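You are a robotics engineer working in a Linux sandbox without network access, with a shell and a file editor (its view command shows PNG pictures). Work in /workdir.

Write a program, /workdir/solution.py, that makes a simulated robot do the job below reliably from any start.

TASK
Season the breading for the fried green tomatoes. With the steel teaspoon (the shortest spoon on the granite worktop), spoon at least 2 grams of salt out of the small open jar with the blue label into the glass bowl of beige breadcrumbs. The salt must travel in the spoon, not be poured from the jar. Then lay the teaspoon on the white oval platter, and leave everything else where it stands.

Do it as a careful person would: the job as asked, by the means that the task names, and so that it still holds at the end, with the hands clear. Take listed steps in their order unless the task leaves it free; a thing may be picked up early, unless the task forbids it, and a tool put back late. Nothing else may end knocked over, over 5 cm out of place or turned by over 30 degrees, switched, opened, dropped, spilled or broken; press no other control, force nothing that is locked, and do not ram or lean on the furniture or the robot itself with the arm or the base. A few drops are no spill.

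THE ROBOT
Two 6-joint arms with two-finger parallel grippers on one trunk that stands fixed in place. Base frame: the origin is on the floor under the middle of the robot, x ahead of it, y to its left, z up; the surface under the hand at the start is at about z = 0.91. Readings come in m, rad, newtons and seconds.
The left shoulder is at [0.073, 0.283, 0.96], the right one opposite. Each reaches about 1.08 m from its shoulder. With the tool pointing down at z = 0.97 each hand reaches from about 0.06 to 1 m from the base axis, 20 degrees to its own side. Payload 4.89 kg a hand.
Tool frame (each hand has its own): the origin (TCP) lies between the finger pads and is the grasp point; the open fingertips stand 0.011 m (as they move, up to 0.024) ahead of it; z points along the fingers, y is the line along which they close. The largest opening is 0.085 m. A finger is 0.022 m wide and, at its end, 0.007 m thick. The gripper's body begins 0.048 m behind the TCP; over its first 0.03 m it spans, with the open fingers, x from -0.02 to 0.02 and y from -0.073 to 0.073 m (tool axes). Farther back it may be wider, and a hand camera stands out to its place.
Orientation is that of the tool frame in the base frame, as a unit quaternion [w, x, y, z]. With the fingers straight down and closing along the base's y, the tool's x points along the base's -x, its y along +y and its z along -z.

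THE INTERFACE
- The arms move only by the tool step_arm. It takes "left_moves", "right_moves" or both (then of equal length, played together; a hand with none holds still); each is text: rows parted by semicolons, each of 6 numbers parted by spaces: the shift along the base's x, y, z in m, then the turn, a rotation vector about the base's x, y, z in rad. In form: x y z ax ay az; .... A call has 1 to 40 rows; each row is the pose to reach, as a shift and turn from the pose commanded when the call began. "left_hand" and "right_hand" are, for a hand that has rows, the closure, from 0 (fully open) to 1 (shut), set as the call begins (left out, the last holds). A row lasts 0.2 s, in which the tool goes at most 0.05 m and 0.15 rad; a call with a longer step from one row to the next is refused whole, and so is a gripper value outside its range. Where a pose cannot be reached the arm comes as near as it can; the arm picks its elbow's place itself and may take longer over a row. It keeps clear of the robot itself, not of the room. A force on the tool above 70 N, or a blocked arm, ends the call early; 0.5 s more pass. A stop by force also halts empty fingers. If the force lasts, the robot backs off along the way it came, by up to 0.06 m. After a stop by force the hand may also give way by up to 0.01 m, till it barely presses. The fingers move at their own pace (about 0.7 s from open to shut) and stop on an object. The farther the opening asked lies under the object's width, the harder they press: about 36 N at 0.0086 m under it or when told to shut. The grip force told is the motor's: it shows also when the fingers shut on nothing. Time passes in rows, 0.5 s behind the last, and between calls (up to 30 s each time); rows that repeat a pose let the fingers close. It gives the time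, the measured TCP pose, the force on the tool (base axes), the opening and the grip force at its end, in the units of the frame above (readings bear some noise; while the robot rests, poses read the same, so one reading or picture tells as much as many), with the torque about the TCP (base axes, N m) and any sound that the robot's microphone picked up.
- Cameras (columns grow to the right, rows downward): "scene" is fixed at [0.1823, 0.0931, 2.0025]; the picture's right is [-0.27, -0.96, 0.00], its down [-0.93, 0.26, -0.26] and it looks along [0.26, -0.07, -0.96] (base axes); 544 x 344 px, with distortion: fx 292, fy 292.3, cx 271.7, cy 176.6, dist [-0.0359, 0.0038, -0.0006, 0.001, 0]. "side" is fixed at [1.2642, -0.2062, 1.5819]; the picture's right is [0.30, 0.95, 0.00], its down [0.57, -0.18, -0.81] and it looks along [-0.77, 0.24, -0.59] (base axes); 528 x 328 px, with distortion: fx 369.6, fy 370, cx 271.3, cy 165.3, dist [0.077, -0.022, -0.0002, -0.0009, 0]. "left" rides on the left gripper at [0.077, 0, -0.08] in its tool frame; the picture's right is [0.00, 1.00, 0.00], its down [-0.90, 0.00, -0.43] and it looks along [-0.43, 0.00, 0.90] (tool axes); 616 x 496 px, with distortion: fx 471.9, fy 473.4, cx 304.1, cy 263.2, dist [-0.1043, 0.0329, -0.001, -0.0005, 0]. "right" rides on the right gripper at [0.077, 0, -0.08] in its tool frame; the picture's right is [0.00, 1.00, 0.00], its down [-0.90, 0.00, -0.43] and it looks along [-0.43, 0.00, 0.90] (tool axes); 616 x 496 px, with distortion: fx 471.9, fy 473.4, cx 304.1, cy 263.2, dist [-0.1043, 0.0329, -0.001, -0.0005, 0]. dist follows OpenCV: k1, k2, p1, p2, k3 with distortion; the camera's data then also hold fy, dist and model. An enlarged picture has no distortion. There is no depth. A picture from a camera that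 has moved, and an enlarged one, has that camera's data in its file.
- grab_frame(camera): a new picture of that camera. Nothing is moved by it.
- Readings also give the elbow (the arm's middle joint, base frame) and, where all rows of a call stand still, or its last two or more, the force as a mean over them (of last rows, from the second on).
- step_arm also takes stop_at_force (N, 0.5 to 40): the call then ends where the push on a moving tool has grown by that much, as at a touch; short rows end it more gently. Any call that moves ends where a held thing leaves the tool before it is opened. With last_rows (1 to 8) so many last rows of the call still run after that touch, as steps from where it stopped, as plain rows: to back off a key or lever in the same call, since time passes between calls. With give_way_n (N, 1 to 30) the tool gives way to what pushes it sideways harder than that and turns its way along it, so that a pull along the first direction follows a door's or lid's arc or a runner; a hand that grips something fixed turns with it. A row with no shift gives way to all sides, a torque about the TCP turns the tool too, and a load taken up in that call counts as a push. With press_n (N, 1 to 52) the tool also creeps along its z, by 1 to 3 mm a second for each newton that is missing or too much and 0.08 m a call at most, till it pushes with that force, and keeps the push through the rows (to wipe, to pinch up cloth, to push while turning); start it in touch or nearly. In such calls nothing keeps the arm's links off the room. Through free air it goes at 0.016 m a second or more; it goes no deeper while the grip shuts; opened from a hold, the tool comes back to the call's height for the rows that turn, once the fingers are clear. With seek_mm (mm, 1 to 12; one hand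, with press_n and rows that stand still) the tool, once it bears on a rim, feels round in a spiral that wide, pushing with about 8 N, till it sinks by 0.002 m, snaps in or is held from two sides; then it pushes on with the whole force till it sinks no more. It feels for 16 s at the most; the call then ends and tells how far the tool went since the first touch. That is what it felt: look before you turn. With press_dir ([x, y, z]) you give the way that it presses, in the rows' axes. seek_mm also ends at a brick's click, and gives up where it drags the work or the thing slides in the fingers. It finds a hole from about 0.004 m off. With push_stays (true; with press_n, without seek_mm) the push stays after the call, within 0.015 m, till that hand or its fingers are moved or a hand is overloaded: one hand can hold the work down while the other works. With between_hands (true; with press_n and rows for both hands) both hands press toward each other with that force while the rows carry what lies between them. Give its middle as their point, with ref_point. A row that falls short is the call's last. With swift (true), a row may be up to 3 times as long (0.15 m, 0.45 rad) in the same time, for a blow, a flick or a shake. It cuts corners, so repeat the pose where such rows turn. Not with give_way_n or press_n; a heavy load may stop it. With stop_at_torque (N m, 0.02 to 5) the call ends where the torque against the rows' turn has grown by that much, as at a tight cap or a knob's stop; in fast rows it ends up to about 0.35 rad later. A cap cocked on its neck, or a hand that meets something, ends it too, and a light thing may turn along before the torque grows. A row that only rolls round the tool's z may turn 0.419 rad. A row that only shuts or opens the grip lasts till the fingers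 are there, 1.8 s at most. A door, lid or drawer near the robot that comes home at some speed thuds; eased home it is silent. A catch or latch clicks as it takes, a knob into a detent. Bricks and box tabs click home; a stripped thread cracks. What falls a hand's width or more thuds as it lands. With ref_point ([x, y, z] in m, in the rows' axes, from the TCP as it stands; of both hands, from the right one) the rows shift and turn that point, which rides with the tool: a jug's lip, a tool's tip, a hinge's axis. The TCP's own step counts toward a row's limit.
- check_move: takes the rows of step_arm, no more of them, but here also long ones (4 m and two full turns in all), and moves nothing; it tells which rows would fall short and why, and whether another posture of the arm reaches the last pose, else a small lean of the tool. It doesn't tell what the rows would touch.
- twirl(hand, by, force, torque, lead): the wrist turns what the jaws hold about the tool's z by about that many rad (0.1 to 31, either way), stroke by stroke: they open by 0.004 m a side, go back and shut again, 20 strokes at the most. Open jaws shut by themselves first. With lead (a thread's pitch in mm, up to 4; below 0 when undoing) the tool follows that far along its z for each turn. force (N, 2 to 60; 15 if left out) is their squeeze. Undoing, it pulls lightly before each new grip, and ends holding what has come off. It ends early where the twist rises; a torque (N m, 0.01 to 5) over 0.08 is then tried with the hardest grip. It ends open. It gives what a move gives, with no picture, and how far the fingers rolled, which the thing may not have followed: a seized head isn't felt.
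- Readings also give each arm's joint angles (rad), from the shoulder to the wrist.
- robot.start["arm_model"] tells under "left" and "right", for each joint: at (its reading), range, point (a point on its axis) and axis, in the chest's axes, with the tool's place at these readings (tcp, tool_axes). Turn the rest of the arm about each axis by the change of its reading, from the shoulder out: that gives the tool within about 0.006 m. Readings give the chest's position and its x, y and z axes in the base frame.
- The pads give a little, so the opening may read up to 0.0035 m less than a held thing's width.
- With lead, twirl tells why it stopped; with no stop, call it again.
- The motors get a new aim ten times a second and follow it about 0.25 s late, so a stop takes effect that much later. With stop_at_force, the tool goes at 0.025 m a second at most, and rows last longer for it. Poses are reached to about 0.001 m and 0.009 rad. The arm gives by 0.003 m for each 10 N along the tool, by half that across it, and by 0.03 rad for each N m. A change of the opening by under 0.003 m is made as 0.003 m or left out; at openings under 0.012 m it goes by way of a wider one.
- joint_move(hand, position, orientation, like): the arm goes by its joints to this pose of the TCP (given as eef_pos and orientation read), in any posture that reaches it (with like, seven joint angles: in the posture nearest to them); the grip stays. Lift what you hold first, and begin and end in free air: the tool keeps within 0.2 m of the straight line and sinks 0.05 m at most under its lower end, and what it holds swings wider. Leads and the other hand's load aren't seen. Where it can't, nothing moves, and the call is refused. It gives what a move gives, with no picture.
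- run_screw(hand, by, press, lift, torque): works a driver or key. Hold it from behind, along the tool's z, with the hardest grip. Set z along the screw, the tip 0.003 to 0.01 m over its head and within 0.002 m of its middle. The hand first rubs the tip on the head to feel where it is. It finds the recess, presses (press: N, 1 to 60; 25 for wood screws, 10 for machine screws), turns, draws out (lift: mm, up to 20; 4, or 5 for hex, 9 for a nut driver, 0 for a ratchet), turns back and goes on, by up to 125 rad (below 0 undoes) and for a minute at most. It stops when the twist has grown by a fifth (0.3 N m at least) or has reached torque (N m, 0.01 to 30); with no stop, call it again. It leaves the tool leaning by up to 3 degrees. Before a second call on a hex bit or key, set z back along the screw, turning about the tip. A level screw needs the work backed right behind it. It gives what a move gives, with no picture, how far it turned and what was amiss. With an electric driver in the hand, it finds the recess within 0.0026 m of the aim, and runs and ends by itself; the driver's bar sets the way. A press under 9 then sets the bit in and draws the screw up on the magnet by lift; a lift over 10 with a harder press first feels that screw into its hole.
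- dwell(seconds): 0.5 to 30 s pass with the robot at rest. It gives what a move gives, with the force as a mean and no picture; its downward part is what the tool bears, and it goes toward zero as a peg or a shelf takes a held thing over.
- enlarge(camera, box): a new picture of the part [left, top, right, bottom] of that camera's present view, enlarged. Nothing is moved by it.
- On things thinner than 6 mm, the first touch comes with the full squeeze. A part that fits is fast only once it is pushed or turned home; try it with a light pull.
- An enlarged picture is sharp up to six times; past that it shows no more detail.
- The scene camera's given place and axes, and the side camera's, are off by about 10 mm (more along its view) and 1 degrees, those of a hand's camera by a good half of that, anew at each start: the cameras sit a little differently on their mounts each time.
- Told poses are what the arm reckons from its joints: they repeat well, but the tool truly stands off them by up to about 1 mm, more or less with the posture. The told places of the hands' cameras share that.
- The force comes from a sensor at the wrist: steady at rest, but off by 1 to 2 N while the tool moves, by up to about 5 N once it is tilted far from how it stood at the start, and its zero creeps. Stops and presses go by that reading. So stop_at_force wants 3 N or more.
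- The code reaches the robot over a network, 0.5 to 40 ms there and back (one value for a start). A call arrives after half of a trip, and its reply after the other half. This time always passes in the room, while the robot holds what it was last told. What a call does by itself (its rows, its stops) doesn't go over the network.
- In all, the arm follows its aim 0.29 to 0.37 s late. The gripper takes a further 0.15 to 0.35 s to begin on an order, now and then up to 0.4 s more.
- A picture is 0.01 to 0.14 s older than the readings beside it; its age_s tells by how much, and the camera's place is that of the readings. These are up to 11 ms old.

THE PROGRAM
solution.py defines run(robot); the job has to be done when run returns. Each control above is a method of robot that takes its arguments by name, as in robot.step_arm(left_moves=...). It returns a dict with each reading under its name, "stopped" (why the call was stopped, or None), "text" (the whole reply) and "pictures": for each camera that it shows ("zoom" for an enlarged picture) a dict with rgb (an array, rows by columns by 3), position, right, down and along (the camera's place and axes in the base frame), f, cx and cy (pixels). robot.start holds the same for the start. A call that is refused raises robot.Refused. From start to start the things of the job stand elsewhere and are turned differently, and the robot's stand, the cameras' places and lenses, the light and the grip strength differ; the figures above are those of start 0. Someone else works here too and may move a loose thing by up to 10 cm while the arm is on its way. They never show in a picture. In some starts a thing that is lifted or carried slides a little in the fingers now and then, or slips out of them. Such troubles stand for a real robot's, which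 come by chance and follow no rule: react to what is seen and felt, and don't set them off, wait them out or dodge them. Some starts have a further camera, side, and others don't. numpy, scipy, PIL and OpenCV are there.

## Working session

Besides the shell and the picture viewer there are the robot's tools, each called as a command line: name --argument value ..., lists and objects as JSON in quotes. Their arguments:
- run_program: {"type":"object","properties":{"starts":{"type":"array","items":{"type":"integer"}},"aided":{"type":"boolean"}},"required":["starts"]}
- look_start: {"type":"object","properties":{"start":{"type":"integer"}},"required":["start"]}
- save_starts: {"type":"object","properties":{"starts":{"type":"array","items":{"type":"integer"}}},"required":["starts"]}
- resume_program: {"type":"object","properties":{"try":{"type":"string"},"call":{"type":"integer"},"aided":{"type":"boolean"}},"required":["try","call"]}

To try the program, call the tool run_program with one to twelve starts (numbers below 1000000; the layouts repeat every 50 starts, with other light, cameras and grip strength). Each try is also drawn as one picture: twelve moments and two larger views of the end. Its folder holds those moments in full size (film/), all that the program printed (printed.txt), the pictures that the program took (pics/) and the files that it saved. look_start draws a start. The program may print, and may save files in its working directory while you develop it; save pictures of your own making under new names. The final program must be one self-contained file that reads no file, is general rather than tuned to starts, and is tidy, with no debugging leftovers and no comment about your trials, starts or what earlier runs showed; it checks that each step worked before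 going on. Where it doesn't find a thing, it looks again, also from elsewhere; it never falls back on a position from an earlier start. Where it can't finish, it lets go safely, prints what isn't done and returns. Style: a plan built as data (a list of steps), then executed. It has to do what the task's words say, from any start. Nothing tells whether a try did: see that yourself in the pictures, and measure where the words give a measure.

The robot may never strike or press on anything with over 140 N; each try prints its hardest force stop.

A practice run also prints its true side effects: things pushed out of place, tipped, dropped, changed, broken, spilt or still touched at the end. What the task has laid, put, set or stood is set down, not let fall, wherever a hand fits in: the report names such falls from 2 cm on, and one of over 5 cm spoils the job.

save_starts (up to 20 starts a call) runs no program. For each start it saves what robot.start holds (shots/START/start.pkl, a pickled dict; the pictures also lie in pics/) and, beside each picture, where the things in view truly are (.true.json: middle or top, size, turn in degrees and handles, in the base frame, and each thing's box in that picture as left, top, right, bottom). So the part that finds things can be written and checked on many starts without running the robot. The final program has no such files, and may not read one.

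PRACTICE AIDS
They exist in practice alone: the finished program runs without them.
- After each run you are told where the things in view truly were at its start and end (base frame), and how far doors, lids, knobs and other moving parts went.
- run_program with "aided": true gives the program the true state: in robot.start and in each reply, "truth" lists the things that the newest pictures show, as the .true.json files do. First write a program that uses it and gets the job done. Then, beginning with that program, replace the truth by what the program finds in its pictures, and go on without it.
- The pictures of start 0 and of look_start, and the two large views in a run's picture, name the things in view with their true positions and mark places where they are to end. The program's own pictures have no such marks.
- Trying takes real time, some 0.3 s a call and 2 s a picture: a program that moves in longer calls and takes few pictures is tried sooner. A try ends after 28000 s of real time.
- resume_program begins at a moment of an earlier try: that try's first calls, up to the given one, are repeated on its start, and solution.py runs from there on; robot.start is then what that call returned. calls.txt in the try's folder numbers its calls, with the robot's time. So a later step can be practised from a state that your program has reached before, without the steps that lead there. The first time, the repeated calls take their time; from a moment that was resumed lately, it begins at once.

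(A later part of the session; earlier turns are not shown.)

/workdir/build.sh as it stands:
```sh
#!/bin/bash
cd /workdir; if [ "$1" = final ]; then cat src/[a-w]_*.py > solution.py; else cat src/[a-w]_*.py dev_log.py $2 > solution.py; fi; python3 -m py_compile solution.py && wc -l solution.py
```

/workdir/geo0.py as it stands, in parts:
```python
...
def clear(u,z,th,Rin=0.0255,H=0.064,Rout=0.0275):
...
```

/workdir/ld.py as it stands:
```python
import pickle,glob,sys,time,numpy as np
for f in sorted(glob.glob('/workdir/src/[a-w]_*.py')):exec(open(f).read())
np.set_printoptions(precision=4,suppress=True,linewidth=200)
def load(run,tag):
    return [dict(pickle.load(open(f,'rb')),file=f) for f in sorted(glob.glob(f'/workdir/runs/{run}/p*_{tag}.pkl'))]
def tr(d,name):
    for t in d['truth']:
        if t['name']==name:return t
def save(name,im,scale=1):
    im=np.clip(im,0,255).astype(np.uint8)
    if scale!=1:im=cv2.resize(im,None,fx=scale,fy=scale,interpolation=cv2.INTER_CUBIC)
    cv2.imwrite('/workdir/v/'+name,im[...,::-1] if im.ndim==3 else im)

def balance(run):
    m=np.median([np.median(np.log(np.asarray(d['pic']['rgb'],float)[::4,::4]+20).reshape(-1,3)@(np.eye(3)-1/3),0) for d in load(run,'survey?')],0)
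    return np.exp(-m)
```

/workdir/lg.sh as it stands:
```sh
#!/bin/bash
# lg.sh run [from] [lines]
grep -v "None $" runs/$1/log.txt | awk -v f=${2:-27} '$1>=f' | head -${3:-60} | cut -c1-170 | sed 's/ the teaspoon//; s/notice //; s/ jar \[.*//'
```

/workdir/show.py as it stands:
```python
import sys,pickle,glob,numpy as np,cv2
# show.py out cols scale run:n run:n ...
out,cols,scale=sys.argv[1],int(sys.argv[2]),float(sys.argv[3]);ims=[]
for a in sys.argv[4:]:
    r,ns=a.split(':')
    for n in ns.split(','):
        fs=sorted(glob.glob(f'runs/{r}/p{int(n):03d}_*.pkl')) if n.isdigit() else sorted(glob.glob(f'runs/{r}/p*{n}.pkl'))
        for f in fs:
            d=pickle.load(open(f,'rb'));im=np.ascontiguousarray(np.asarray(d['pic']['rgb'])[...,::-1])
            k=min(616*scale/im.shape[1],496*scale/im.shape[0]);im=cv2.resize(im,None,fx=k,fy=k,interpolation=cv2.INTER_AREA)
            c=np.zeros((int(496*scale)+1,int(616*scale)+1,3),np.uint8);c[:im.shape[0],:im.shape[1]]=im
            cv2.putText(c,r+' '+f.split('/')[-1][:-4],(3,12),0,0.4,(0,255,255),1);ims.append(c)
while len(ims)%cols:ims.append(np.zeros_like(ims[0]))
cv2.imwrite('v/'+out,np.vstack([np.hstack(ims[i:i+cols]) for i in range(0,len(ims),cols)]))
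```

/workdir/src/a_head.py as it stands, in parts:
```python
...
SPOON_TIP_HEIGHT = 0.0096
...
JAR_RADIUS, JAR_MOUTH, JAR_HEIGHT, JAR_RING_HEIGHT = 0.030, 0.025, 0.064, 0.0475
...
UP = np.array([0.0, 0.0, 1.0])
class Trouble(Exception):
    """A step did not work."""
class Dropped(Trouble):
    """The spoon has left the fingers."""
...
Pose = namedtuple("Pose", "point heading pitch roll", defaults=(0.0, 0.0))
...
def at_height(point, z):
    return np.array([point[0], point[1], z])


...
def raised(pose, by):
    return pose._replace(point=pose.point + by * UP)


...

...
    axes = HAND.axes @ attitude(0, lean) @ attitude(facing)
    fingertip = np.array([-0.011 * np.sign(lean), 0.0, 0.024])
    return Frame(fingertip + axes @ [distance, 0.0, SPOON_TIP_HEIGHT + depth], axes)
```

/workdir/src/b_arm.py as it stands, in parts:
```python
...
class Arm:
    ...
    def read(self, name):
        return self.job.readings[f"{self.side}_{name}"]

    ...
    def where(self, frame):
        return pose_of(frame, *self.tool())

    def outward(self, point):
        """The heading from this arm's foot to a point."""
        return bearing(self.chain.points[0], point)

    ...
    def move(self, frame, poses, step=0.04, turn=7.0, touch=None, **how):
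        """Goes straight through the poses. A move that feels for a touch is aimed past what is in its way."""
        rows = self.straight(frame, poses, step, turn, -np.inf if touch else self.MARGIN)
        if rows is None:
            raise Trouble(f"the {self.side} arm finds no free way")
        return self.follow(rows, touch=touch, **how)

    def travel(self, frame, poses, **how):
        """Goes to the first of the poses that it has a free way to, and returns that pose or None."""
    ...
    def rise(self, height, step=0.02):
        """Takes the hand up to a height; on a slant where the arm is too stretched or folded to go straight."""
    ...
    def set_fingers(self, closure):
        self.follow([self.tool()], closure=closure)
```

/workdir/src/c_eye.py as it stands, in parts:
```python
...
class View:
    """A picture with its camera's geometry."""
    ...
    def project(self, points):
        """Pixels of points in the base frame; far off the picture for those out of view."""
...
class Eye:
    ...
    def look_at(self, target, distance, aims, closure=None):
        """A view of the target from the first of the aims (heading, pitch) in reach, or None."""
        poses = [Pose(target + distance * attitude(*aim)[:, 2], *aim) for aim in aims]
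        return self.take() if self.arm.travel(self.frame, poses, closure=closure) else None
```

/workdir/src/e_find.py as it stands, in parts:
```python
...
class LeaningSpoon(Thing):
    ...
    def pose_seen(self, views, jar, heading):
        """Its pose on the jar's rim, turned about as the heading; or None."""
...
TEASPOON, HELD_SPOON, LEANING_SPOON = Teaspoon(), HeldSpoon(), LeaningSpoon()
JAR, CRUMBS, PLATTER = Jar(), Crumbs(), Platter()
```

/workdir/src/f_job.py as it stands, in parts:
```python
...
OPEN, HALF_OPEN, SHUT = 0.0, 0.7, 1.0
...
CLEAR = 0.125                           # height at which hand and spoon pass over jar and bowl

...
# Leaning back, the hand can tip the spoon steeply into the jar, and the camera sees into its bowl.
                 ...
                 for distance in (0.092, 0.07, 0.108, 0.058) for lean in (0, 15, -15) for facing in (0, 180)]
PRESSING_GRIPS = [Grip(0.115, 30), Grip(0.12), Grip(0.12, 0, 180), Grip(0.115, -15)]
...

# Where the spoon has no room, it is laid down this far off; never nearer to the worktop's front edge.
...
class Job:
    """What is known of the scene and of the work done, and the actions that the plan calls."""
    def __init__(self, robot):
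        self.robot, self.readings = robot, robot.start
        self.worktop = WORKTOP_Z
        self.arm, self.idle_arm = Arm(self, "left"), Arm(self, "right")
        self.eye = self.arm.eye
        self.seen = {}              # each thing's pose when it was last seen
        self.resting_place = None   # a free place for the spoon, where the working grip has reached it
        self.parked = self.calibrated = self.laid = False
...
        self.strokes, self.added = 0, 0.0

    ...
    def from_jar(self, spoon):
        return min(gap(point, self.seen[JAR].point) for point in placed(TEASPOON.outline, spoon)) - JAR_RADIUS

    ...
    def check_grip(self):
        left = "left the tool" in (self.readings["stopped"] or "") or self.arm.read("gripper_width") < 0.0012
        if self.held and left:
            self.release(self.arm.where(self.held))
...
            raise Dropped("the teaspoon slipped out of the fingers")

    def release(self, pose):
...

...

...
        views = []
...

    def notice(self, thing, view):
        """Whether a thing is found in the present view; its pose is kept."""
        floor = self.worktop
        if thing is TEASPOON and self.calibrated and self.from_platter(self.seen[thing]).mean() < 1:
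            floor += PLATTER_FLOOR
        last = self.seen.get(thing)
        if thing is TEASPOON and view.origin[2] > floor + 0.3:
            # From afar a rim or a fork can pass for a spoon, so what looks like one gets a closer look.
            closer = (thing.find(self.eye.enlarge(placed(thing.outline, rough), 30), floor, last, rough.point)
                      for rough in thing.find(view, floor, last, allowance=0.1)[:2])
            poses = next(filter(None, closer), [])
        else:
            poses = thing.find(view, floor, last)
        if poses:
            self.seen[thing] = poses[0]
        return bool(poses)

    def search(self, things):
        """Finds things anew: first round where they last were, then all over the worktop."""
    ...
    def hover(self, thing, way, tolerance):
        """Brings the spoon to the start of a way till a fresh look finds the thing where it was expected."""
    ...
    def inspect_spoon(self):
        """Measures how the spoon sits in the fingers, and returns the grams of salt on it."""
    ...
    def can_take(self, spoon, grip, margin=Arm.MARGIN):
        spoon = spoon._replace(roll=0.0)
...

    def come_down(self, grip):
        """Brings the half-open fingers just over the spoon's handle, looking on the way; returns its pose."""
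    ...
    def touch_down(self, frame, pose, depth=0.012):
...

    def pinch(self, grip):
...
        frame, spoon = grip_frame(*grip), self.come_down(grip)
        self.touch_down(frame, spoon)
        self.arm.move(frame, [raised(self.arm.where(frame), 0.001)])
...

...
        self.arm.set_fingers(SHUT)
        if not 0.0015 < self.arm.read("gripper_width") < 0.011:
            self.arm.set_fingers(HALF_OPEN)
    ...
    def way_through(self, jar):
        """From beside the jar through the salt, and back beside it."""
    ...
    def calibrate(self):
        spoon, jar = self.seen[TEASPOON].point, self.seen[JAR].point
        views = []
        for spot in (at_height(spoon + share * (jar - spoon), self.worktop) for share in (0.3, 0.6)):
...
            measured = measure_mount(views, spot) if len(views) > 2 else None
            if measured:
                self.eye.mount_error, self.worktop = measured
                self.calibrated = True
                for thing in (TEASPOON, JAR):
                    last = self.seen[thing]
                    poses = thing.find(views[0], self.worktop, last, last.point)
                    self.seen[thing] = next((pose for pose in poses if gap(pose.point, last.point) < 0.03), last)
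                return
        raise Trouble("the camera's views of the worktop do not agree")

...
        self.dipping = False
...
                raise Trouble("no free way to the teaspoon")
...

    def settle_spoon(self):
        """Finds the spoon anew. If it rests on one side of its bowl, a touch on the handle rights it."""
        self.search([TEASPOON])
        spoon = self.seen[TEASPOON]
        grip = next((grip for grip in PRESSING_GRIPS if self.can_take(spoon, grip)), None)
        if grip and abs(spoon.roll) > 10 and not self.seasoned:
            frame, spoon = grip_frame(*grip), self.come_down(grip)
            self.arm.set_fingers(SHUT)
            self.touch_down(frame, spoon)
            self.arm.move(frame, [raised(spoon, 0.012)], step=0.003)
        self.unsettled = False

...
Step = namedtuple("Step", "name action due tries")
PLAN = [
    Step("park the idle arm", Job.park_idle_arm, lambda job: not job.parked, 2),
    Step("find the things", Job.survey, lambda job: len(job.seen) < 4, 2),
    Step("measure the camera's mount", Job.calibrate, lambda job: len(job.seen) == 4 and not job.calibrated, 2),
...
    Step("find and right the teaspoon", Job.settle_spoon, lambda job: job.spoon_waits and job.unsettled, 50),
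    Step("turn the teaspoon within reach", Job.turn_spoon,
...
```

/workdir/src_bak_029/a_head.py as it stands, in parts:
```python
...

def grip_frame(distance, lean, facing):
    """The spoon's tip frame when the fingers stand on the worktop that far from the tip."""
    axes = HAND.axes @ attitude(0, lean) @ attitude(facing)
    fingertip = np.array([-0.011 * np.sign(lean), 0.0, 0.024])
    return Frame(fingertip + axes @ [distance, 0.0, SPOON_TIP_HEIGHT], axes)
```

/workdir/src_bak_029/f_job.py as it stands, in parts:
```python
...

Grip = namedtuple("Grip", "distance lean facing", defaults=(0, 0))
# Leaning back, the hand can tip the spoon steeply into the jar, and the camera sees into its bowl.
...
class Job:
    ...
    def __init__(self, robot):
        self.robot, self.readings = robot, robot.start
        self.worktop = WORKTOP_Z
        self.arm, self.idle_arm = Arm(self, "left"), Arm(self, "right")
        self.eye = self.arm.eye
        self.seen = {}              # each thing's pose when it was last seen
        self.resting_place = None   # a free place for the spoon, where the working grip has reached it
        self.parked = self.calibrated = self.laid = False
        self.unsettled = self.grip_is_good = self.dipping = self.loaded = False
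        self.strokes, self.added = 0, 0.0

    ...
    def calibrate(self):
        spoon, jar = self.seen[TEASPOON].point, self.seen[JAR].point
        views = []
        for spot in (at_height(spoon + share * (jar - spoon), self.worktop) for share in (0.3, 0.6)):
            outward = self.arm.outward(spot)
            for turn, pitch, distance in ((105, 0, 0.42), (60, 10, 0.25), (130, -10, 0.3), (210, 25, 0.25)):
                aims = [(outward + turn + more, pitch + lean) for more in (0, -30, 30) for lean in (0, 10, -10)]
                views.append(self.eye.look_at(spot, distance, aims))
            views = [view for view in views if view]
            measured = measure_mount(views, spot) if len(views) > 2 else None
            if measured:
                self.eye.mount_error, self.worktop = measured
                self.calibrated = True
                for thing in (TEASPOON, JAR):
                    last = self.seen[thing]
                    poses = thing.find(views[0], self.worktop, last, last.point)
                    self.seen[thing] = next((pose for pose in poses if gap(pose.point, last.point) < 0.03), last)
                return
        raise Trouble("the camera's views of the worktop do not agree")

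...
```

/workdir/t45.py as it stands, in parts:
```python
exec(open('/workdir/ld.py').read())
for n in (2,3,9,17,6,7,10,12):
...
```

```bash
cd /workdir && export OMP_NUM_THREADS=1; python3 - <<'EOF'
p='src/a_head.py';s=open(p).read()
s=s.replace('''def grip_frame(distance, lean, facing):
    """The spoon's tip frame when the fingers stand on the worktop that far from the tip."""''','''def grip_frame(distance, lean, facing, depth):
    """The spoon's tip frame with the fingers that far from the tip, and that far under what it would lie on."""''')
s=s.replace("[distance, 0.0, SPOON_TIP_HEIGHT], axes)","[distance, 0.0, SPOON_TIP_HEIGHT + depth], axes)")
open(p,'w').write(s)
p='src/f_job.py';s=open(p).read()
s=s.replace('Grip = namedtuple("Grip", "distance lean facing", defaults=(0, 0))','Grip = namedtuple("Grip", "distance lean facing depth", defaults=(0, 0, 0.0))')
s=s.replace("Grip(0.115, -15)]\n","Grip(0.115, -15)]\nRETRIEVING_GRIPS = [Grip(0.105, lean, 0, 0.005) for lean in (30, 15, 0)]\n")
s=s.replace("self.unsettled = self.grip_is_good = self.dipping = self.loaded = False","self.unsettled = self.lost_at_jar = self.grip_is_good = self.dipping = self.loaded = False")
s=s.replace('''            self.release(self.arm.where(self.held))
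            raise Dropped(''','''            self.release(self.arm.where(self.held))
            self.lost_at_jar = self.from_jar(self.seen[TEASPOON]) < 0.03
            raise Dropped(''')
s=s.replace('''    def notice(self, thing, view):''','''    def look_round(self, spot, stands):
        """Views of a spot from those of the stands (heading past the arm's own, pitch, distance) in reach."""
        views = []
        for turn, pitch, distance in stands:
            aims = product(self.arm.outward(spot) + turn + np.array([0, -30, 30]), (pitch, pitch + 10, pitch - 10))
            views.append(self.eye.look_at(spot, distance, aims, closure=OPEN))
        return [view for view in views if view]

    def notice(self, thing, view):''')
s=s.replace('''            outward = self.arm.outward(spot)
            for turn, pitch, distance in ((105, 0, 0.42), (60, 10, 0.25), (130, -10, 0.3), (210, 25, 0.25)):
                aims = [(outward + turn + more, pitch + lean) for more in (0, -30, 30) for lean in (0, 10, -10)]
                views.append(self.eye.look_at(spot, distance, aims))
            views = [view for view in views if view]
''','''            views += self.look_round(spot, [(105, 0, 0.42), (60, 10, 0.25), (130, -10, 0.3), (210, 25, 0.25)])
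''')
s=s.replace('''    def pinch(self, grip):
        """Shuts the fingers on the spoon's handle, just off what it lies on."""
        frame, spoon = grip_frame(*grip), self.come_down(grip)
        self.touch_down(frame, spoon)
        self.arm.move(frame, [raised(self.arm.where(frame), 0.001)])
        self.arm.set_fingers(SHUT)
''','''    def pinch(self, grip):
        """Takes the lying spoon by its handle, with the fingers just off what it lies on."""
        frame, spoon = grip_frame(*grip), self.come_down(grip)
        self.touch_down(frame, spoon)
        self.arm.move(frame, [raised(self.arm.where(frame), 0.001)])
        self.shut_on_handle(frame)

    def shut_on_handle(self, frame):
        self.arm.set_fingers(SHUT)
''')
s=s.replace('''    def settle_spoon(self):''','''    def retrieve_spoon(self):
        """Takes the spoon off the jar, if that is where it has come to rest."""
        self.dipping = False
        self.arm.rise(self.worktop + 0.2)
        views = self.look_round(self.seen[JAR].point + UP * JAR_HEIGHT, [(120, 0, 0.3), (210, 25, 0.28)])
        if not (views and self.notice(JAR, views[0])):
            self.search([JAR])
            raise Trouble("the salt jar is not to be seen where it was")
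        if spoon := LEANING_SPOON.pose_seen(views, self.seen[JAR], self.seen[TEASPOON].heading):
            frames = [grip_frame(*grip) for grip in RETRIEVING_GRIPS if self.can_take(spoon, grip)]
            if not (frames and self.arm.travel(frames[0], [raised(spoon, CLEAR)], closure=HALF_OPEN)):
                raise Trouble("no free way to the teaspoon")
            self.arm.move(frames[0], [spoon], step=0.015)
            self.shut_on_handle(frames[0])
        self.lost_at_jar = False

    def settle_spoon(self):''')
s=s.replace('''    Step("find and right the teaspoon"''','''    Step("take the teaspoon off the jar", Job.retrieve_spoon, lambda job: job.spoon_waits and job.lost_at_jar, 8),
    Step("find and right the teaspoon"''')
open(p,'w').write(s)
EOF
cat > exp_jar.py <<'EOF'

# ---- experiment: let go during the first stroke, then go on with the plan
DONE=[]
def _fill(self):
    self.hover(JAR,self.way_through,0.01);self.inspect_spoon()
    if not self.grip_is_good:raise Trouble('shifted')
    poses=self.way_through(self.seen[JAR])
    t0=[t for t in self.robot.start['truth'] if t['name']=='teaspoon'][0]
    k={15:1,-166:0,-5:3,-27:6,-109:17,-50:10,-15:15,-54:1}.get(round(t0['yaw']),2)
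    self.dipping=True;self.arm.move(self.held,poses[:k+1],step=0.028,turn=8);DONE.append(1)
    pose=self.arm.where(self.held);self.release(pose);self.lost_at_jar=self.from_jar(pose)<0.03;self.arm.set_fingers(HALF_OPEN)
    raise Dropped(f'let go at {k}')
def _mk(s):
    def f(job):
        if DONE:return s.action(job)
        job.robot.tag='fill_spoon';_fill(job)
    return s._replace(action=f)
PLAN[:]=[_mk(s) if s.name.startswith('fill') else s for s in PLAN]
_run2=run
def run(robot):DONE.clear();_run2(robot)
EOF
./build.sh dev exp_jar.py; grep -n "_replace(distance" src/f_job.py
```

```text
1346 solution.py
195:        watching = grip_frame(*grip._replace(distance=min(grip.distance, 0.055 + grip.lean / 800)))
```

run_program --starts '[2,3,17,6,10,12]' --aided true

```text
start 2: the program ran to its end; ended at 235 s after 144 calls; force stops 0; side effects: none; picture: runs/031_start2/film.png
truly, at the start (base frame, m): teaspoon middle [0.402, -0.3, 0.917], turned 15.0 degrees; salt jar middle [0.474, -0.079, 0.942], turned 144.0 degrees; crumb bowl middle [0.871, 0.084, 0.956], turned -90.0 degrees; serving platter middle [0.37, 0.2, 0.924], turned -90.0 degrees; salt jar cap middle [0.62, -0.25, 0.918], turned -90.0 degrees; glass lid middle [0.87, -0.287, 1.093], turned -109.0 degrees; electric skillet middle [0.868, -0.281, 0.992], turned -90.0 degrees; green tomato slice middle [0.6, 0.059, 0.92], turned 98.0 degrees; bamboo board middle [0.845, -0.294, 0.919], turned -90.0 degrees; green tomato slice middle [0.706, 0.059, 0.92], turned -90.0 degrees; green tomato slice middle [0.593, 0.144, 0.92], turned 145.0 degrees; dial thermometer middle [0.943, -0.209, 1.029], turned 169.0 degrees; green tomato slice middle [0.604, 0.224, 0.92],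 turned -168.0 degrees; baking tray middle [0.641, 0.174, 0.922], turned -92.0 degrees; paper towel middle [0.641, 0.173, 0.914], its own corners [[0.534, 0.352, 0.915], [0.524, 0.0, 0.914], [0.748, -0.006, 0.914], [0.758, 0.346, 0.914]], 100% lying open; green tomato slice middle [0.594, 0.303, 0.92], turned -121.0 degrees
truly, at the end (base frame, m): teaspoon middle [0.37, 0.199, 0.923], turned 90.0 degrees; salt jar middle [0.479, -0.066, 0.942], turned 145.0 degrees; crumb bowl middle [0.871, 0.084, 0.956], turned -90.0 degrees; serving platter middle [0.37, 0.2, 0.924], turned -90.0 degrees; green tomato slice middle [0.593, 0.144, 0.92], turned 145.0 degrees; green tomato slice middle [0.604, 0.224, 0.92], turned -168.0 degrees; green tomato slice middle [0.6, 0.059, 0.92], turned 98.0 degrees; green tomato slice middle [0.594, 0.303, 0.92], turned -121.0 degrees; baking tray middle [0.641, 0.174, 0.922], turned -92.0 degrees; paper towel middle [0.641, 0.173, 0.914], its own corners [[0.534, 0.352, 0.915], [0.524, 0.0, 0.914], [0.748, -0.006, 0.914], [0.758, 0.346, 0.914]], 100% lying open
truly, parts that move: second utensil unit drawer slides from 0 (shut) to 495 (open) mm: 0 at the start, 0 to 0 on the way, 0 at the end
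While trying to fill the teaspoon with salt: let go at 1.
At least 3.0 g of salt went into the breadcrumbs.
The teaspoon lies on the platter.
take retrieve put settle take fill(2.4) empty fill(2.2) empty lay

start 3: the program ran to its end; ended at 238 s after 146 calls; force stops 0; side effects: none; picture: runs/031_start3/film.png
truly, at the start (base frame, m): teaspoon middle [0.343, -0.228, 0.917], turned -166.0 degrees; salt jar middle [0.392, 0.018, 0.942], turned 169.0 degrees; crumb bowl middle [0.821, 0.134, 0.956], turned -90.0 degrees; serving platter middle [0.32, 0.25, 0.924], turned -90.0 degrees; green tomato slice middle [0.543, 0.194, 0.92], turned 145.0 degrees; green tomato slice middle [0.554, 0.274, 0.92], turned -168.0 degrees; baking tray middle [0.591, 0.224, 0.922], turned -92.0 degrees; paper towel middle [0.591, 0.223, 0.914], its own corners [[0.484, 0.402, 0.915], [0.474, 0.05, 0.914], [0.698, 0.044, 0.914], [0.708, 0.396, 0.914]], 100% lying open; green tomato slice middle [0.544, 0.353, 0.92], turned -121.0 degrees; green tomato slice middle [0.55, 0.109, 0.92], turned 98.0 degrees; green tomato slice middle [0.663, 0.257, 0.92], turned 4.0 degrees; salt jar cap middle [0.57, -0.2, 0.918], turned -90.0 degrees; green tomato slice middle [0.666, 0.185, 0.921], turned -43.0 degrees; green tomato slice middle [0.653, 0.343, 0.92], turned 51.0 degrees; green tomato slice middle [0.656, 0.109, 0.92], turned -90.0 degrees; glass lid middle [0.82, -0.237, 1.093], turned -109.0 degrees
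truly, at the end (base frame, m): teaspoon middle [0.321, 0.249, 0.923], turned 90.0 degrees; salt jar middle [0.394, 0.027, 0.942], turned 171.0 degrees; crumb bowl middle [0.821, 0.134, 0.956], turned -90.0 degrees; serving platter middle [0.32, 0.25, 0.924], turned -90.0 degrees; green tomato slice middle [0.543, 0.194, 0.92], turned 145.0 degrees; green tomato slice middle [0.554, 0.274, 0.92], turned -168.0 degrees; green tomato slice middle [0.55, 0.109, 0.92], turned 98.0 degrees; green tomato slice middle [0.544, 0.353, 0.92], turned -121.0 degrees; baking tray middle [0.591, 0.224, 0.922], turned -92.0 degrees; paper towel middle [0.591, 0.223, 0.914], its own corners [[0.484, 0.402, 0.915], [0.474, 0.05, 0.914], [0.698, 0.044, 0.914], [0.708, 0.396, 0.914]], 100% lying open
While trying to fill the teaspoon with salt: let go at 0.
While trying to take the teaspoon: the teaspoon has moved.
At least 3.6 g of salt went into the breadcrumbs.
The teaspoon lies on the platter.
take retrieve settle take take fill(2.4) empty fill(2.4) empty lay

start 17: the program ran to its end; ended at 309 s after 194 calls; force stops 0; side effects: none; picture: runs/031_start17/film.png
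truly, at the start (base frame, m): teaspoon middle [0.299, -0.288, 0.917], turned -27.0 degrees; salt jar middle [0.403, -0.107, 0.942], turned -178.0 degrees; crumb bowl middle [0.821, 0.084, 0.956], turned -90.0 degrees; serving platter middle [0.32, 0.2, 0.924], turned -90.0 degrees; salt jar cap middle [0.57, -0.25, 0.918], turned -90.0 degrees; green tomato slice middle [0.554, 0.224, 0.92], turned -168.0 degrees; green tomato slice middle [0.543, 0.144, 0.92], turned 145.0 degrees; baking tray middle [0.591, 0.174, 0.922], turned -92.0 degrees; paper towel middle [0.591, 0.173, 0.914], its own corners [[0.484, 0.352, 0.915], [0.474, 0.0, 0.914], [0.698, -0.006, 0.914], [0.708, 0.346, 0.914]], 100% lying open; glass lid middle [0.82, -0.287, 1.093], turned -109.0 degrees; green tomato slice middle [0.544, 0.303, 0.92], turned -121.0 degrees; green tomato slice middle [0.55, 0.059, 0.92], turned 98.0 degrees; green tomato slice middle [0.663, 0.207, 0.92], turned 4.0 degrees; green tomato slice middle [0.666, 0.135, 0.921], turned -43.0 degrees; electric skillet middle [0.818, -0.281, 0.992], turned -90.0 degrees; green tomato slice middle [0.653, 0.293, 0.92], turned 51.0 degrees
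truly, at the end (base frame, m): teaspoon middle [0.32, 0.195, 0.923], turned 89.0 degrees; salt jar middle [0.407, -0.099, 0.942], turned -178.0 degrees; crumb bowl middle [0.821, 0.084, 0.956], turned -90.0 degrees; serving platter middle [0.32, 0.2, 0.924], turned -90.0 degrees; green tomato slice middle [0.543, 0.144, 0.92], turned 145.0 degrees; green tomato slice middle [0.554, 0.224, 0.92], turned -168.0 degrees; green tomato slice middle [0.55, 0.059, 0.92], turned 98.0 degrees; green tomato slice middle [0.544, 0.303, 0.92], turned -121.0 degrees; baking tray middle [0.591, 0.174, 0.922], turned -92.0 degrees; paper towel middle [0.591, 0.173, 0.914], its own corners [[0.484, 0.352, 0.915], [0.474, 0.0, 0.914], [0.698, -0.006, 0.914], [0.708, 0.346, 0.914]], 100% lying open
While trying to fill the teaspoon with salt: let go at 6.
STOP 74  [ 0.27 -0.27  0.95]
While trying to put the teaspoon down for a new grip: the teaspoon slipped out of the fingers.
STOP 95  [ 0.29 -0.28  1.04]
While trying to take the teaspoon: the teaspoon slipped out of the fingers.
While trying to fill the teaspoon with salt: the teaspoon has shifted in the fingers.
STOP 139  [ 0.28 -0.28  0.95]
While trying to put the teaspoon down for a new grip: the teaspoon slipped out of the fingers.
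At least 4.1 g of salt went into the breadcrumbs.
The teaspoon lies on the platter.
take retrieve put settle take settle take fill(1.9) empty fill(0.2) put settle take fill(2.4) empty lay

start 6: the program ran to its end; ended at 262 s after 150 calls; force stops 0; side effects: none; picture: runs/031_start6/film.png
truly, at the start (base frame, m): teaspoon middle [0.291, -0.216, 0.917], turned -109.0 degrees; salt jar middle [0.433, -0.059, 0.942], turned -134.0 degrees; crumb bowl middle [0.821, 0.134, 0.956], turned -90.0 degrees; serving platter middle [0.32, 0.25, 0.924], turned -90.0 degrees; green tomato slice middle [0.653, 0.343, 0.92], turned 51.0 degrees; green tomato slice middle [0.663, 0.257, 0.92], turned 4.0 degrees; green tomato slice middle [0.554, 0.274, 0.92], turned -168.0 degrees; green tomato slice middle [0.544, 0.353, 0.92], turned -121.0 degrees; baking tray middle [0.591, 0.224, 0.922], turned -92.0 degrees; paper towel middle [0.591, 0.223, 0.914], its own corners [[0.484, 0.402, 0.915], [0.474, 0.05, 0.914], [0.698, 0.044, 0.914], [0.708, 0.396, 0.914]], 100% lying open; green tomato slice middle [0.666, 0.185, 0.921], turned -43.0 degrees; green tomato slice middle [0.543, 0.194, 0.92], turned 145.0 degrees; buttermilk bowl middle [0.822, 0.329, 0.949], turned -90.0 degrees; green tomato slice middle [0.656, 0.11, 0.92], turned -90.0 degrees; flour bowl middle [0.71, 0.55, 0.963], turned -90.0 degrees; hot sauce cap middle [0.918, 0.225, 1.077], turned -52.0 degrees
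truly, at the end (base frame, m): teaspoon middle [0.319, 0.249, 0.923], turned 90.0 degrees; salt jar middle [0.436, -0.048, 0.942], turned -134.0 degrees; crumb bowl middle [0.821, 0.134, 0.956], turned -90.0 degrees; serving platter middle [0.32, 0.25, 0.924], turned -90.0 degrees; green tomato slice middle [0.543, 0.194, 0.92], turned 145.0 degrees; green tomato slice middle [0.554, 0.274, 0.92], turned -168.0 degrees; green tomato slice middle [0.55, 0.109, 0.92], turned 98.0 degrees; green tomato slice middle [0.544, 0.353, 0.92], turned -121.0 degrees; baking tray middle [0.591, 0.224, 0.922], turned -92.0 degrees; paper towel middle [0.591, 0.223, 0.914], its own corners [[0.484, 0.402, 0.915], [0.474, 0.05, 0.914], [0.698, 0.044, 0.914], [0.708, 0.396, 0.914]], 100% lying open
While trying to fill the teaspoon with salt: let go at 17.
At least 3.4 g of salt went into the breadcrumbs.
The teaspoon lies on the platter.
take retrieve put settle take fill(2.0) empty fill(2.4) empty lay

start 10: the program ran to its end; ended at 243 s after 149 calls; force stops 0; side effects: something was spilt; picture: runs/031_start10/film.png
truly, at the start (base frame, m): teaspoon middle [0.322, -0.219, 0.917], turned -15.0 degrees; salt jar middle [0.487, -0.041, 0.942], turned -118.0 degrees; crumb bowl middle [0.821, 0.134, 0.956], turned -90.0 degrees; serving platter middle [0.32, 0.25, 0.924], turned -90.0 degrees; green tomato slice middle [0.554, 0.274, 0.92], turned -168.0 degrees; green tomato slice middle [0.543, 0.194, 0.92], turned 145.0 degrees; salt jar cap middle [0.57, -0.2, 0.918], turned -90.0 degrees; green tomato slice middle [0.544, 0.353, 0.92], turned -121.0 degrees; baking tray middle [0.591, 0.224, 0.922], turned -92.0 degrees; paper towel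 middle [0.591, 0.223, 0.914], its own corners [[0.484, 0.402, 0.915], [0.474, 0.05, 0.914], [0.698, 0.044, 0.914], [0.708, 0.396, 0.914]], 100% lying open; green tomato slice middle [0.55, 0.109, 0.92], turned 98.0 degrees; green tomato slice middle [0.663, 0.257, 0.92], turned 4.0 degrees; green tomato slice middle [0.653, 0.343, 0.92], turned 51.0 degrees; glass lid middle [0.82, -0.237, 1.093], turned -109.0 degrees; green tomato slice middle [0.666, 0.185, 0.921], turned -43.0 degrees; green tomato slice middle [0.656, 0.109, 0.92], turned -90.0 degrees
truly, at the end (base frame, m): teaspoon middle [0.319, 0.25, 0.923], turned 90.0 degrees; salt jar middle [0.491, -0.027, 0.942], turned -119.0 degrees; crumb bowl middle [0.821, 0.134, 0.956], turned -90.0 degrees; serving platter middle [0.32, 0.25, 0.924], turned -90.0 degrees; green tomato slice middle [0.543, 0.194, 0.92], turned 145.0 degrees; green tomato slice middle [0.554, 0.274, 0.92], turned -168.0 degrees; green tomato slice middle [0.55, 0.109, 0.92], turned 98.0 degrees; green tomato slice middle [0.544, 0.353, 0.92], turned -121.0 degrees; baking tray middle [0.591, 0.224, 0.922], turned -92.0 degrees; paper towel middle [0.591, 0.223, 0.914], its own corners [[0.484, 0.402, 0.915], [0.474, 0.05, 0.914], [0.698, 0.044, 0.914], [0.708, 0.396, 0.914]], 100% lying open
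While trying to fill the teaspoon with salt: let go at 15.
At least 2.9 g of salt went into the breadcrumbs.
The teaspoon lies on the platter.
take retrieve put settle take fill(1.8) empty fill(2.2) empty lay

start 12: the program ran to its end; ended at 294 s after 183 calls; force stops 0; side effects: none; picture: runs/031_start12/film.png
truly, at the start (base frame, m): teaspoon middle [0.406, -0.266, 0.917], turned -54.0 degrees; salt jar middle [0.48, -0.112, 0.942], turned -2.0 degrees; crumb bowl middle [0.871, 0.084, 0.956], turned -90.0 degrees; serving platter middle [0.37, 0.2, 0.924], turned -90.0 degrees; salt jar cap middle [0.62, -0.25, 0.918], turned -90.0 degrees; green tomato slice middle [0.593, 0.144, 0.92], turned 145.0 degrees; green tomato slice middle [0.6, 0.059, 0.92], turned 98.0 degrees; green tomato slice middle [0.604, 0.224, 0.92], turned -168.0 degrees; baking tray middle [0.641, 0.174, 0.922], turned -92.0 degrees; paper towel middle [0.641, 0.173, 0.914], its own corners [[0.534, 0.352, 0.915], [0.524, 0.0, 0.914], [0.748, -0.006, 0.914], [0.758, 0.346, 0.914]], 100% lying open; green tomato slice middle [0.594, 0.303, 0.92], turned -121.0 degrees; green tomato slice middle [0.706, 0.059, 0.92], turned -90.0 degrees; green tomato slice middle [0.716, 0.135, 0.921], turned -43.0 degrees; green tomato slice middle [0.713, 0.207, 0.92], turned 4.0 degrees; glass lid middle [0.87, -0.287, 1.093], turned -109.0 degrees; green tomato slice middle [0.703, 0.292, 0.92], turned 51.0 degrees
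truly, at the end (base frame, m): teaspoon middle [0.37, 0.199, 0.923], turned 89.0 degrees; salt jar middle [0.485, -0.102, 0.942], turned -4.0 degrees; crumb bowl middle [0.871, 0.084, 0.956], turned -90.0 degrees; serving platter middle [0.37, 0.2, 0.924], turned -90.0 degrees; green tomato slice middle [0.593, 0.144, 0.92], turned 145.0 degrees; green tomato slice middle [0.604, 0.224, 0.92], turned -168.0 degrees; green tomato slice middle [0.6, 0.059, 0.92], turned 98.0 degrees; green tomato slice middle [0.594, 0.303, 0.92], turned -121.0 degrees; baking tray middle [0.641, 0.174, 0.922], turned -92.0 degrees; paper towel middle [0.641, 0.173, 0.914], its own corners [[0.534, 0.352, 0.915], [0.524, 0.0, 0.914], [0.748, -0.006, 0.914], [0.758, 0.346, 0.914]], 100% lying open
While trying to fill the teaspoon with salt: let go at 1.
At least 3.2 g of salt went into the breadcrumbs.
The teaspoon lies on the platter.
turn settle take retrieve put settle take fill(2.3) empty fill(1.9) empty lay
```

```bash
cd /workdir; export OMP_NUM_THREADS=1; ls runs/031_start10/*.pkl | sed 's/.*\///' | tr '\n' ' ' | cut -c200-; ./lg.sh 031_start10 55 30; python3 show.py a.png 4 0.55 031_start10:retrieve_spoon,settle_spoon_zoom,take_spoon_held_zoom,fill_spoon
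```

```text
oon.pkl p038_take_spoon.pkl p048_take_spoon_held_zoom.pkl p051_fill_spoon.pkl p052_fill_spoon_held_zoom.pkl p060_retrieve_spoon.pkl p063_retrieve_spoon.pkl p082_settle_spoon.pkl p083_settle_spoon_zoom.pkl p084_settle_spoon_zoom.pkl p087_take_spoon.pkl p090_take_spoon.pkl p100_take_spoon_held_zoom.pkl p103_fill_spoon.pkl p104_fill_spoon_held_zoom.pkl p107_fill_spoon_held_zoom.pkl p110_empty_spoon.pkl p111_empty_spoon_held_zoom.pkl p116_empty_spoon_held_zoom.pkl p119_fill_spoon.pkl p120_fill_spoon_held_zoom.pkl p123_fill_spoon_held_zoom.pkl p126_empty_spoon.pkl p127_empty_spoon_held_zoom.pkl p132_empty_spoon_held_zoom.pkl p135_lay_spoon.pkl p136_lay_spoon_held_zoom.pkl p148_lay_spoon.pkl p149_lay_spoon_zoom.pkl 
55 == take off the jar t=91
63 salt jar ([0.49, -0.037, 0.91], 0) [0.1, -1.3]
68 == put down for a new grip t=113
79 == find and right t=127
84 teaspoon ([0.391, -0.237, 0.919], 347) [-0.3, -1.6, 0.5, 'tilt', 5, 3]
84 == take t=129
87 teaspoon ([0.39, -0.236, 0.919], 346) [-0.5, -0.6, 0.1, 'tilt', 5, 4]
90 teaspoon ([0.391, -0.236, 0.919], 347) [-0.5, -1.3, 0.7, 'tilt', 5, 3]
100 held [ 0.3  0.8 -2.6] score 0.58 g 0.89 w 0.0072 38.9 err [0.5 0.2 0.5] tilt 6 vs 1.7
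100 == fill with salt t=157
103 salt jar ([0.49, -0.036, 0.91], 0) [0.4, -0.5]
104 held [ 0.2  0.7 -2.2] score 0.67 g 1.07 w 0.0072 38.5 err [ 0.2  0.  -0.1] tilt 3 vs -0.3
107 held [ 0.3  0.6 -3.8] score 0.68 g 1.78 w 0.0072 38.9 err [-0.1 -0.1 -0.3] tilt 9 vs -6.9
107 == empty over the breadcrumbs t=171
110 bowl of breadcrumbs ([0.822, 0.134, 0.91], 0) [0.7, -0.1]
111 held [ 0.1  0.5 -3.4] score 0.72 g 1.68 w 0.0072 39.0 err [-0.4  0.1 -0.4] tilt 10 vs -8.3
116 held [ 0.2  0.5 -3.2] score 0.87 g 0.00 w 0.0072 39.0 err [0.1 0.3 0.2] tilt 9 vs -7.9
116 == fill with salt t=187
119 salt jar ([0.494, -0.032, 0.91], 0) [-0.0, -0.8]
120 held [ 0.1  0.4 -3.4] score 0.86 g 0.23 w 0.0072 38.5 err [ 0.1  0.1 -0. ] tilt 3 vs -0.1
123 held [-0.   0.4 -3.5] score 0.73 g 2.24 w 0.0072 38.7 err [ 0.4 -0.2 -0. ] tilt 9 vs -7.9
123 == empty over the breadcrumbs t=202
126 bowl of breadcrumbs ([0.822, 0.134, 0.91], 0) [0.9, 0.1]
127 held [ 0.   0.4 -3.8] score 0.74 g 1.21 w 0.0072 38.7 err [ 0.1 -0.2 -0.1] tilt 9 vs -7.9
132 held [ 0.2  0.4 -4.1] score 0.87 g 0.00 w 0.0072 38.7 err [ 0.1  0.5 -0.1] tilt 9 vs -7.6
132 == lay on the platter t=219
135 platter ([0.32, 0.249, 0.91], 90) [-0.2, -0.8]
136 held [-0.   0.4 -4.1] score 0.88 g 0.00 w 0.0072 38.6 err [ 0.4 -0.4  0.2] tilt 3 vs -0.2
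148 platter ([0.319, 0.249, 0.91], 90) [-0.6, -0.6]
149 teaspoon ([0.319, 0.319, 0.925], 90) [-0.1, -0.9, -0.3, 'tilt', 0, -9]
```

View /workdir/v/a.png

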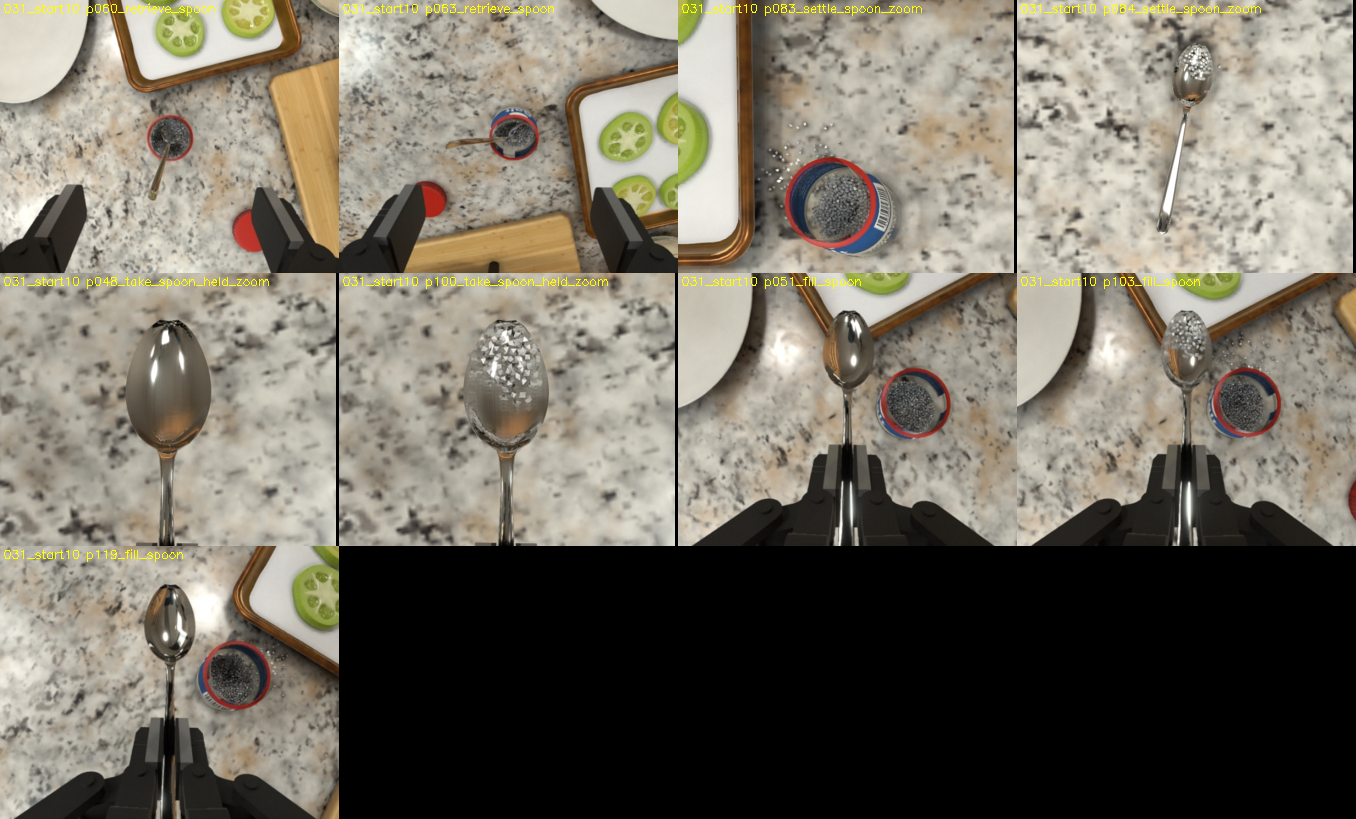

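```bash
cd /workdir && export OMP_NUM_THREADS=1; python3 - <<'EOF'
p='src/f_job.py';s=open(p).read()
old=s[s.index("        if spoon := LEANING_SPOON.pose_seen("):s.index("    def settle_spoon(self):")]
new='''        jar = self.seen[JAR]
        spoon = LEANING_SPOON.pose_seen(views, jar, self.seen[TEASPOON].heading)
        if spoon is None:
            self.lost_at_jar = False
            return
        frames = [grip_frame(*grip) for grip in RETRIEVING_GRIPS if self.can_take(spoon, grip)]
        if not (frames and self.arm.travel(frames[0], [raised(spoon, CLEAR)], closure=HALF_OPEN)):
            raise Trouble("no free way to the teaspoon")
        self.arm.move(frames[0], [spoon], step=0.015)
        self.shut_on_handle(frames[0])
        # Drawn out steeply, it leaves its salt in the jar.
        self.lost_at_jar, self.dipping = False, True
        self.arm.move(self.held, [Pose(jar.point + UP * height, spoon.heading, 72) for height in (0.045, 0.05, 0.09)],
                      step=0.015, turn=6)

'''
s=s.replace(old,new);open(p,'w').write(s)
EOF
./build.sh dev exp_jar.py
cat > t46.py <<'EOF'
# the worktop round the jar at the last look before laying / at the second stroke
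exec(open('/workdir/ld.py').read())
ims=[]
for r in sys.argv[1:]:
    D=[d for d in load(r,'fill_spoon')][-1:]
    for d in D:
        v=View(d['pic'],d['mount'],d['balance']);j=np.array(tr(d,'salt jar')['centre'])
        px=v.project(at_height(j,0.93)).astype(int);im=np.asarray(d['pic']['rgb'])
        im=cv2.copyMakeBorder(im,150,150,150,150,0)[px[1]+150-125:px[1]+150+95,px[0]+150-120:px[0]+150+110]
        im=np.ascontiguousarray(cv2.resize(im,None,fx=1.5,fy=1.5,interpolation=cv2.INTER_CUBIC));cv2.putText(im,r,(3,12),0,0.4,(255,255,0),1);ims.append(im)
while len(ims)%4:ims.append(ims[0]*0)
save('a.png',np.vstack([np.hstack(ims[i:i+4]) for i in range(0,len(ims),4)]))
EOF
python3 t46.py 029_start0 029_start2 029_start3 029_start5 029_start9 029_start17 028_start11 028_start14 028_start28 028_start29 028_start51 028_start72
```

```text
1353 solution.py
```

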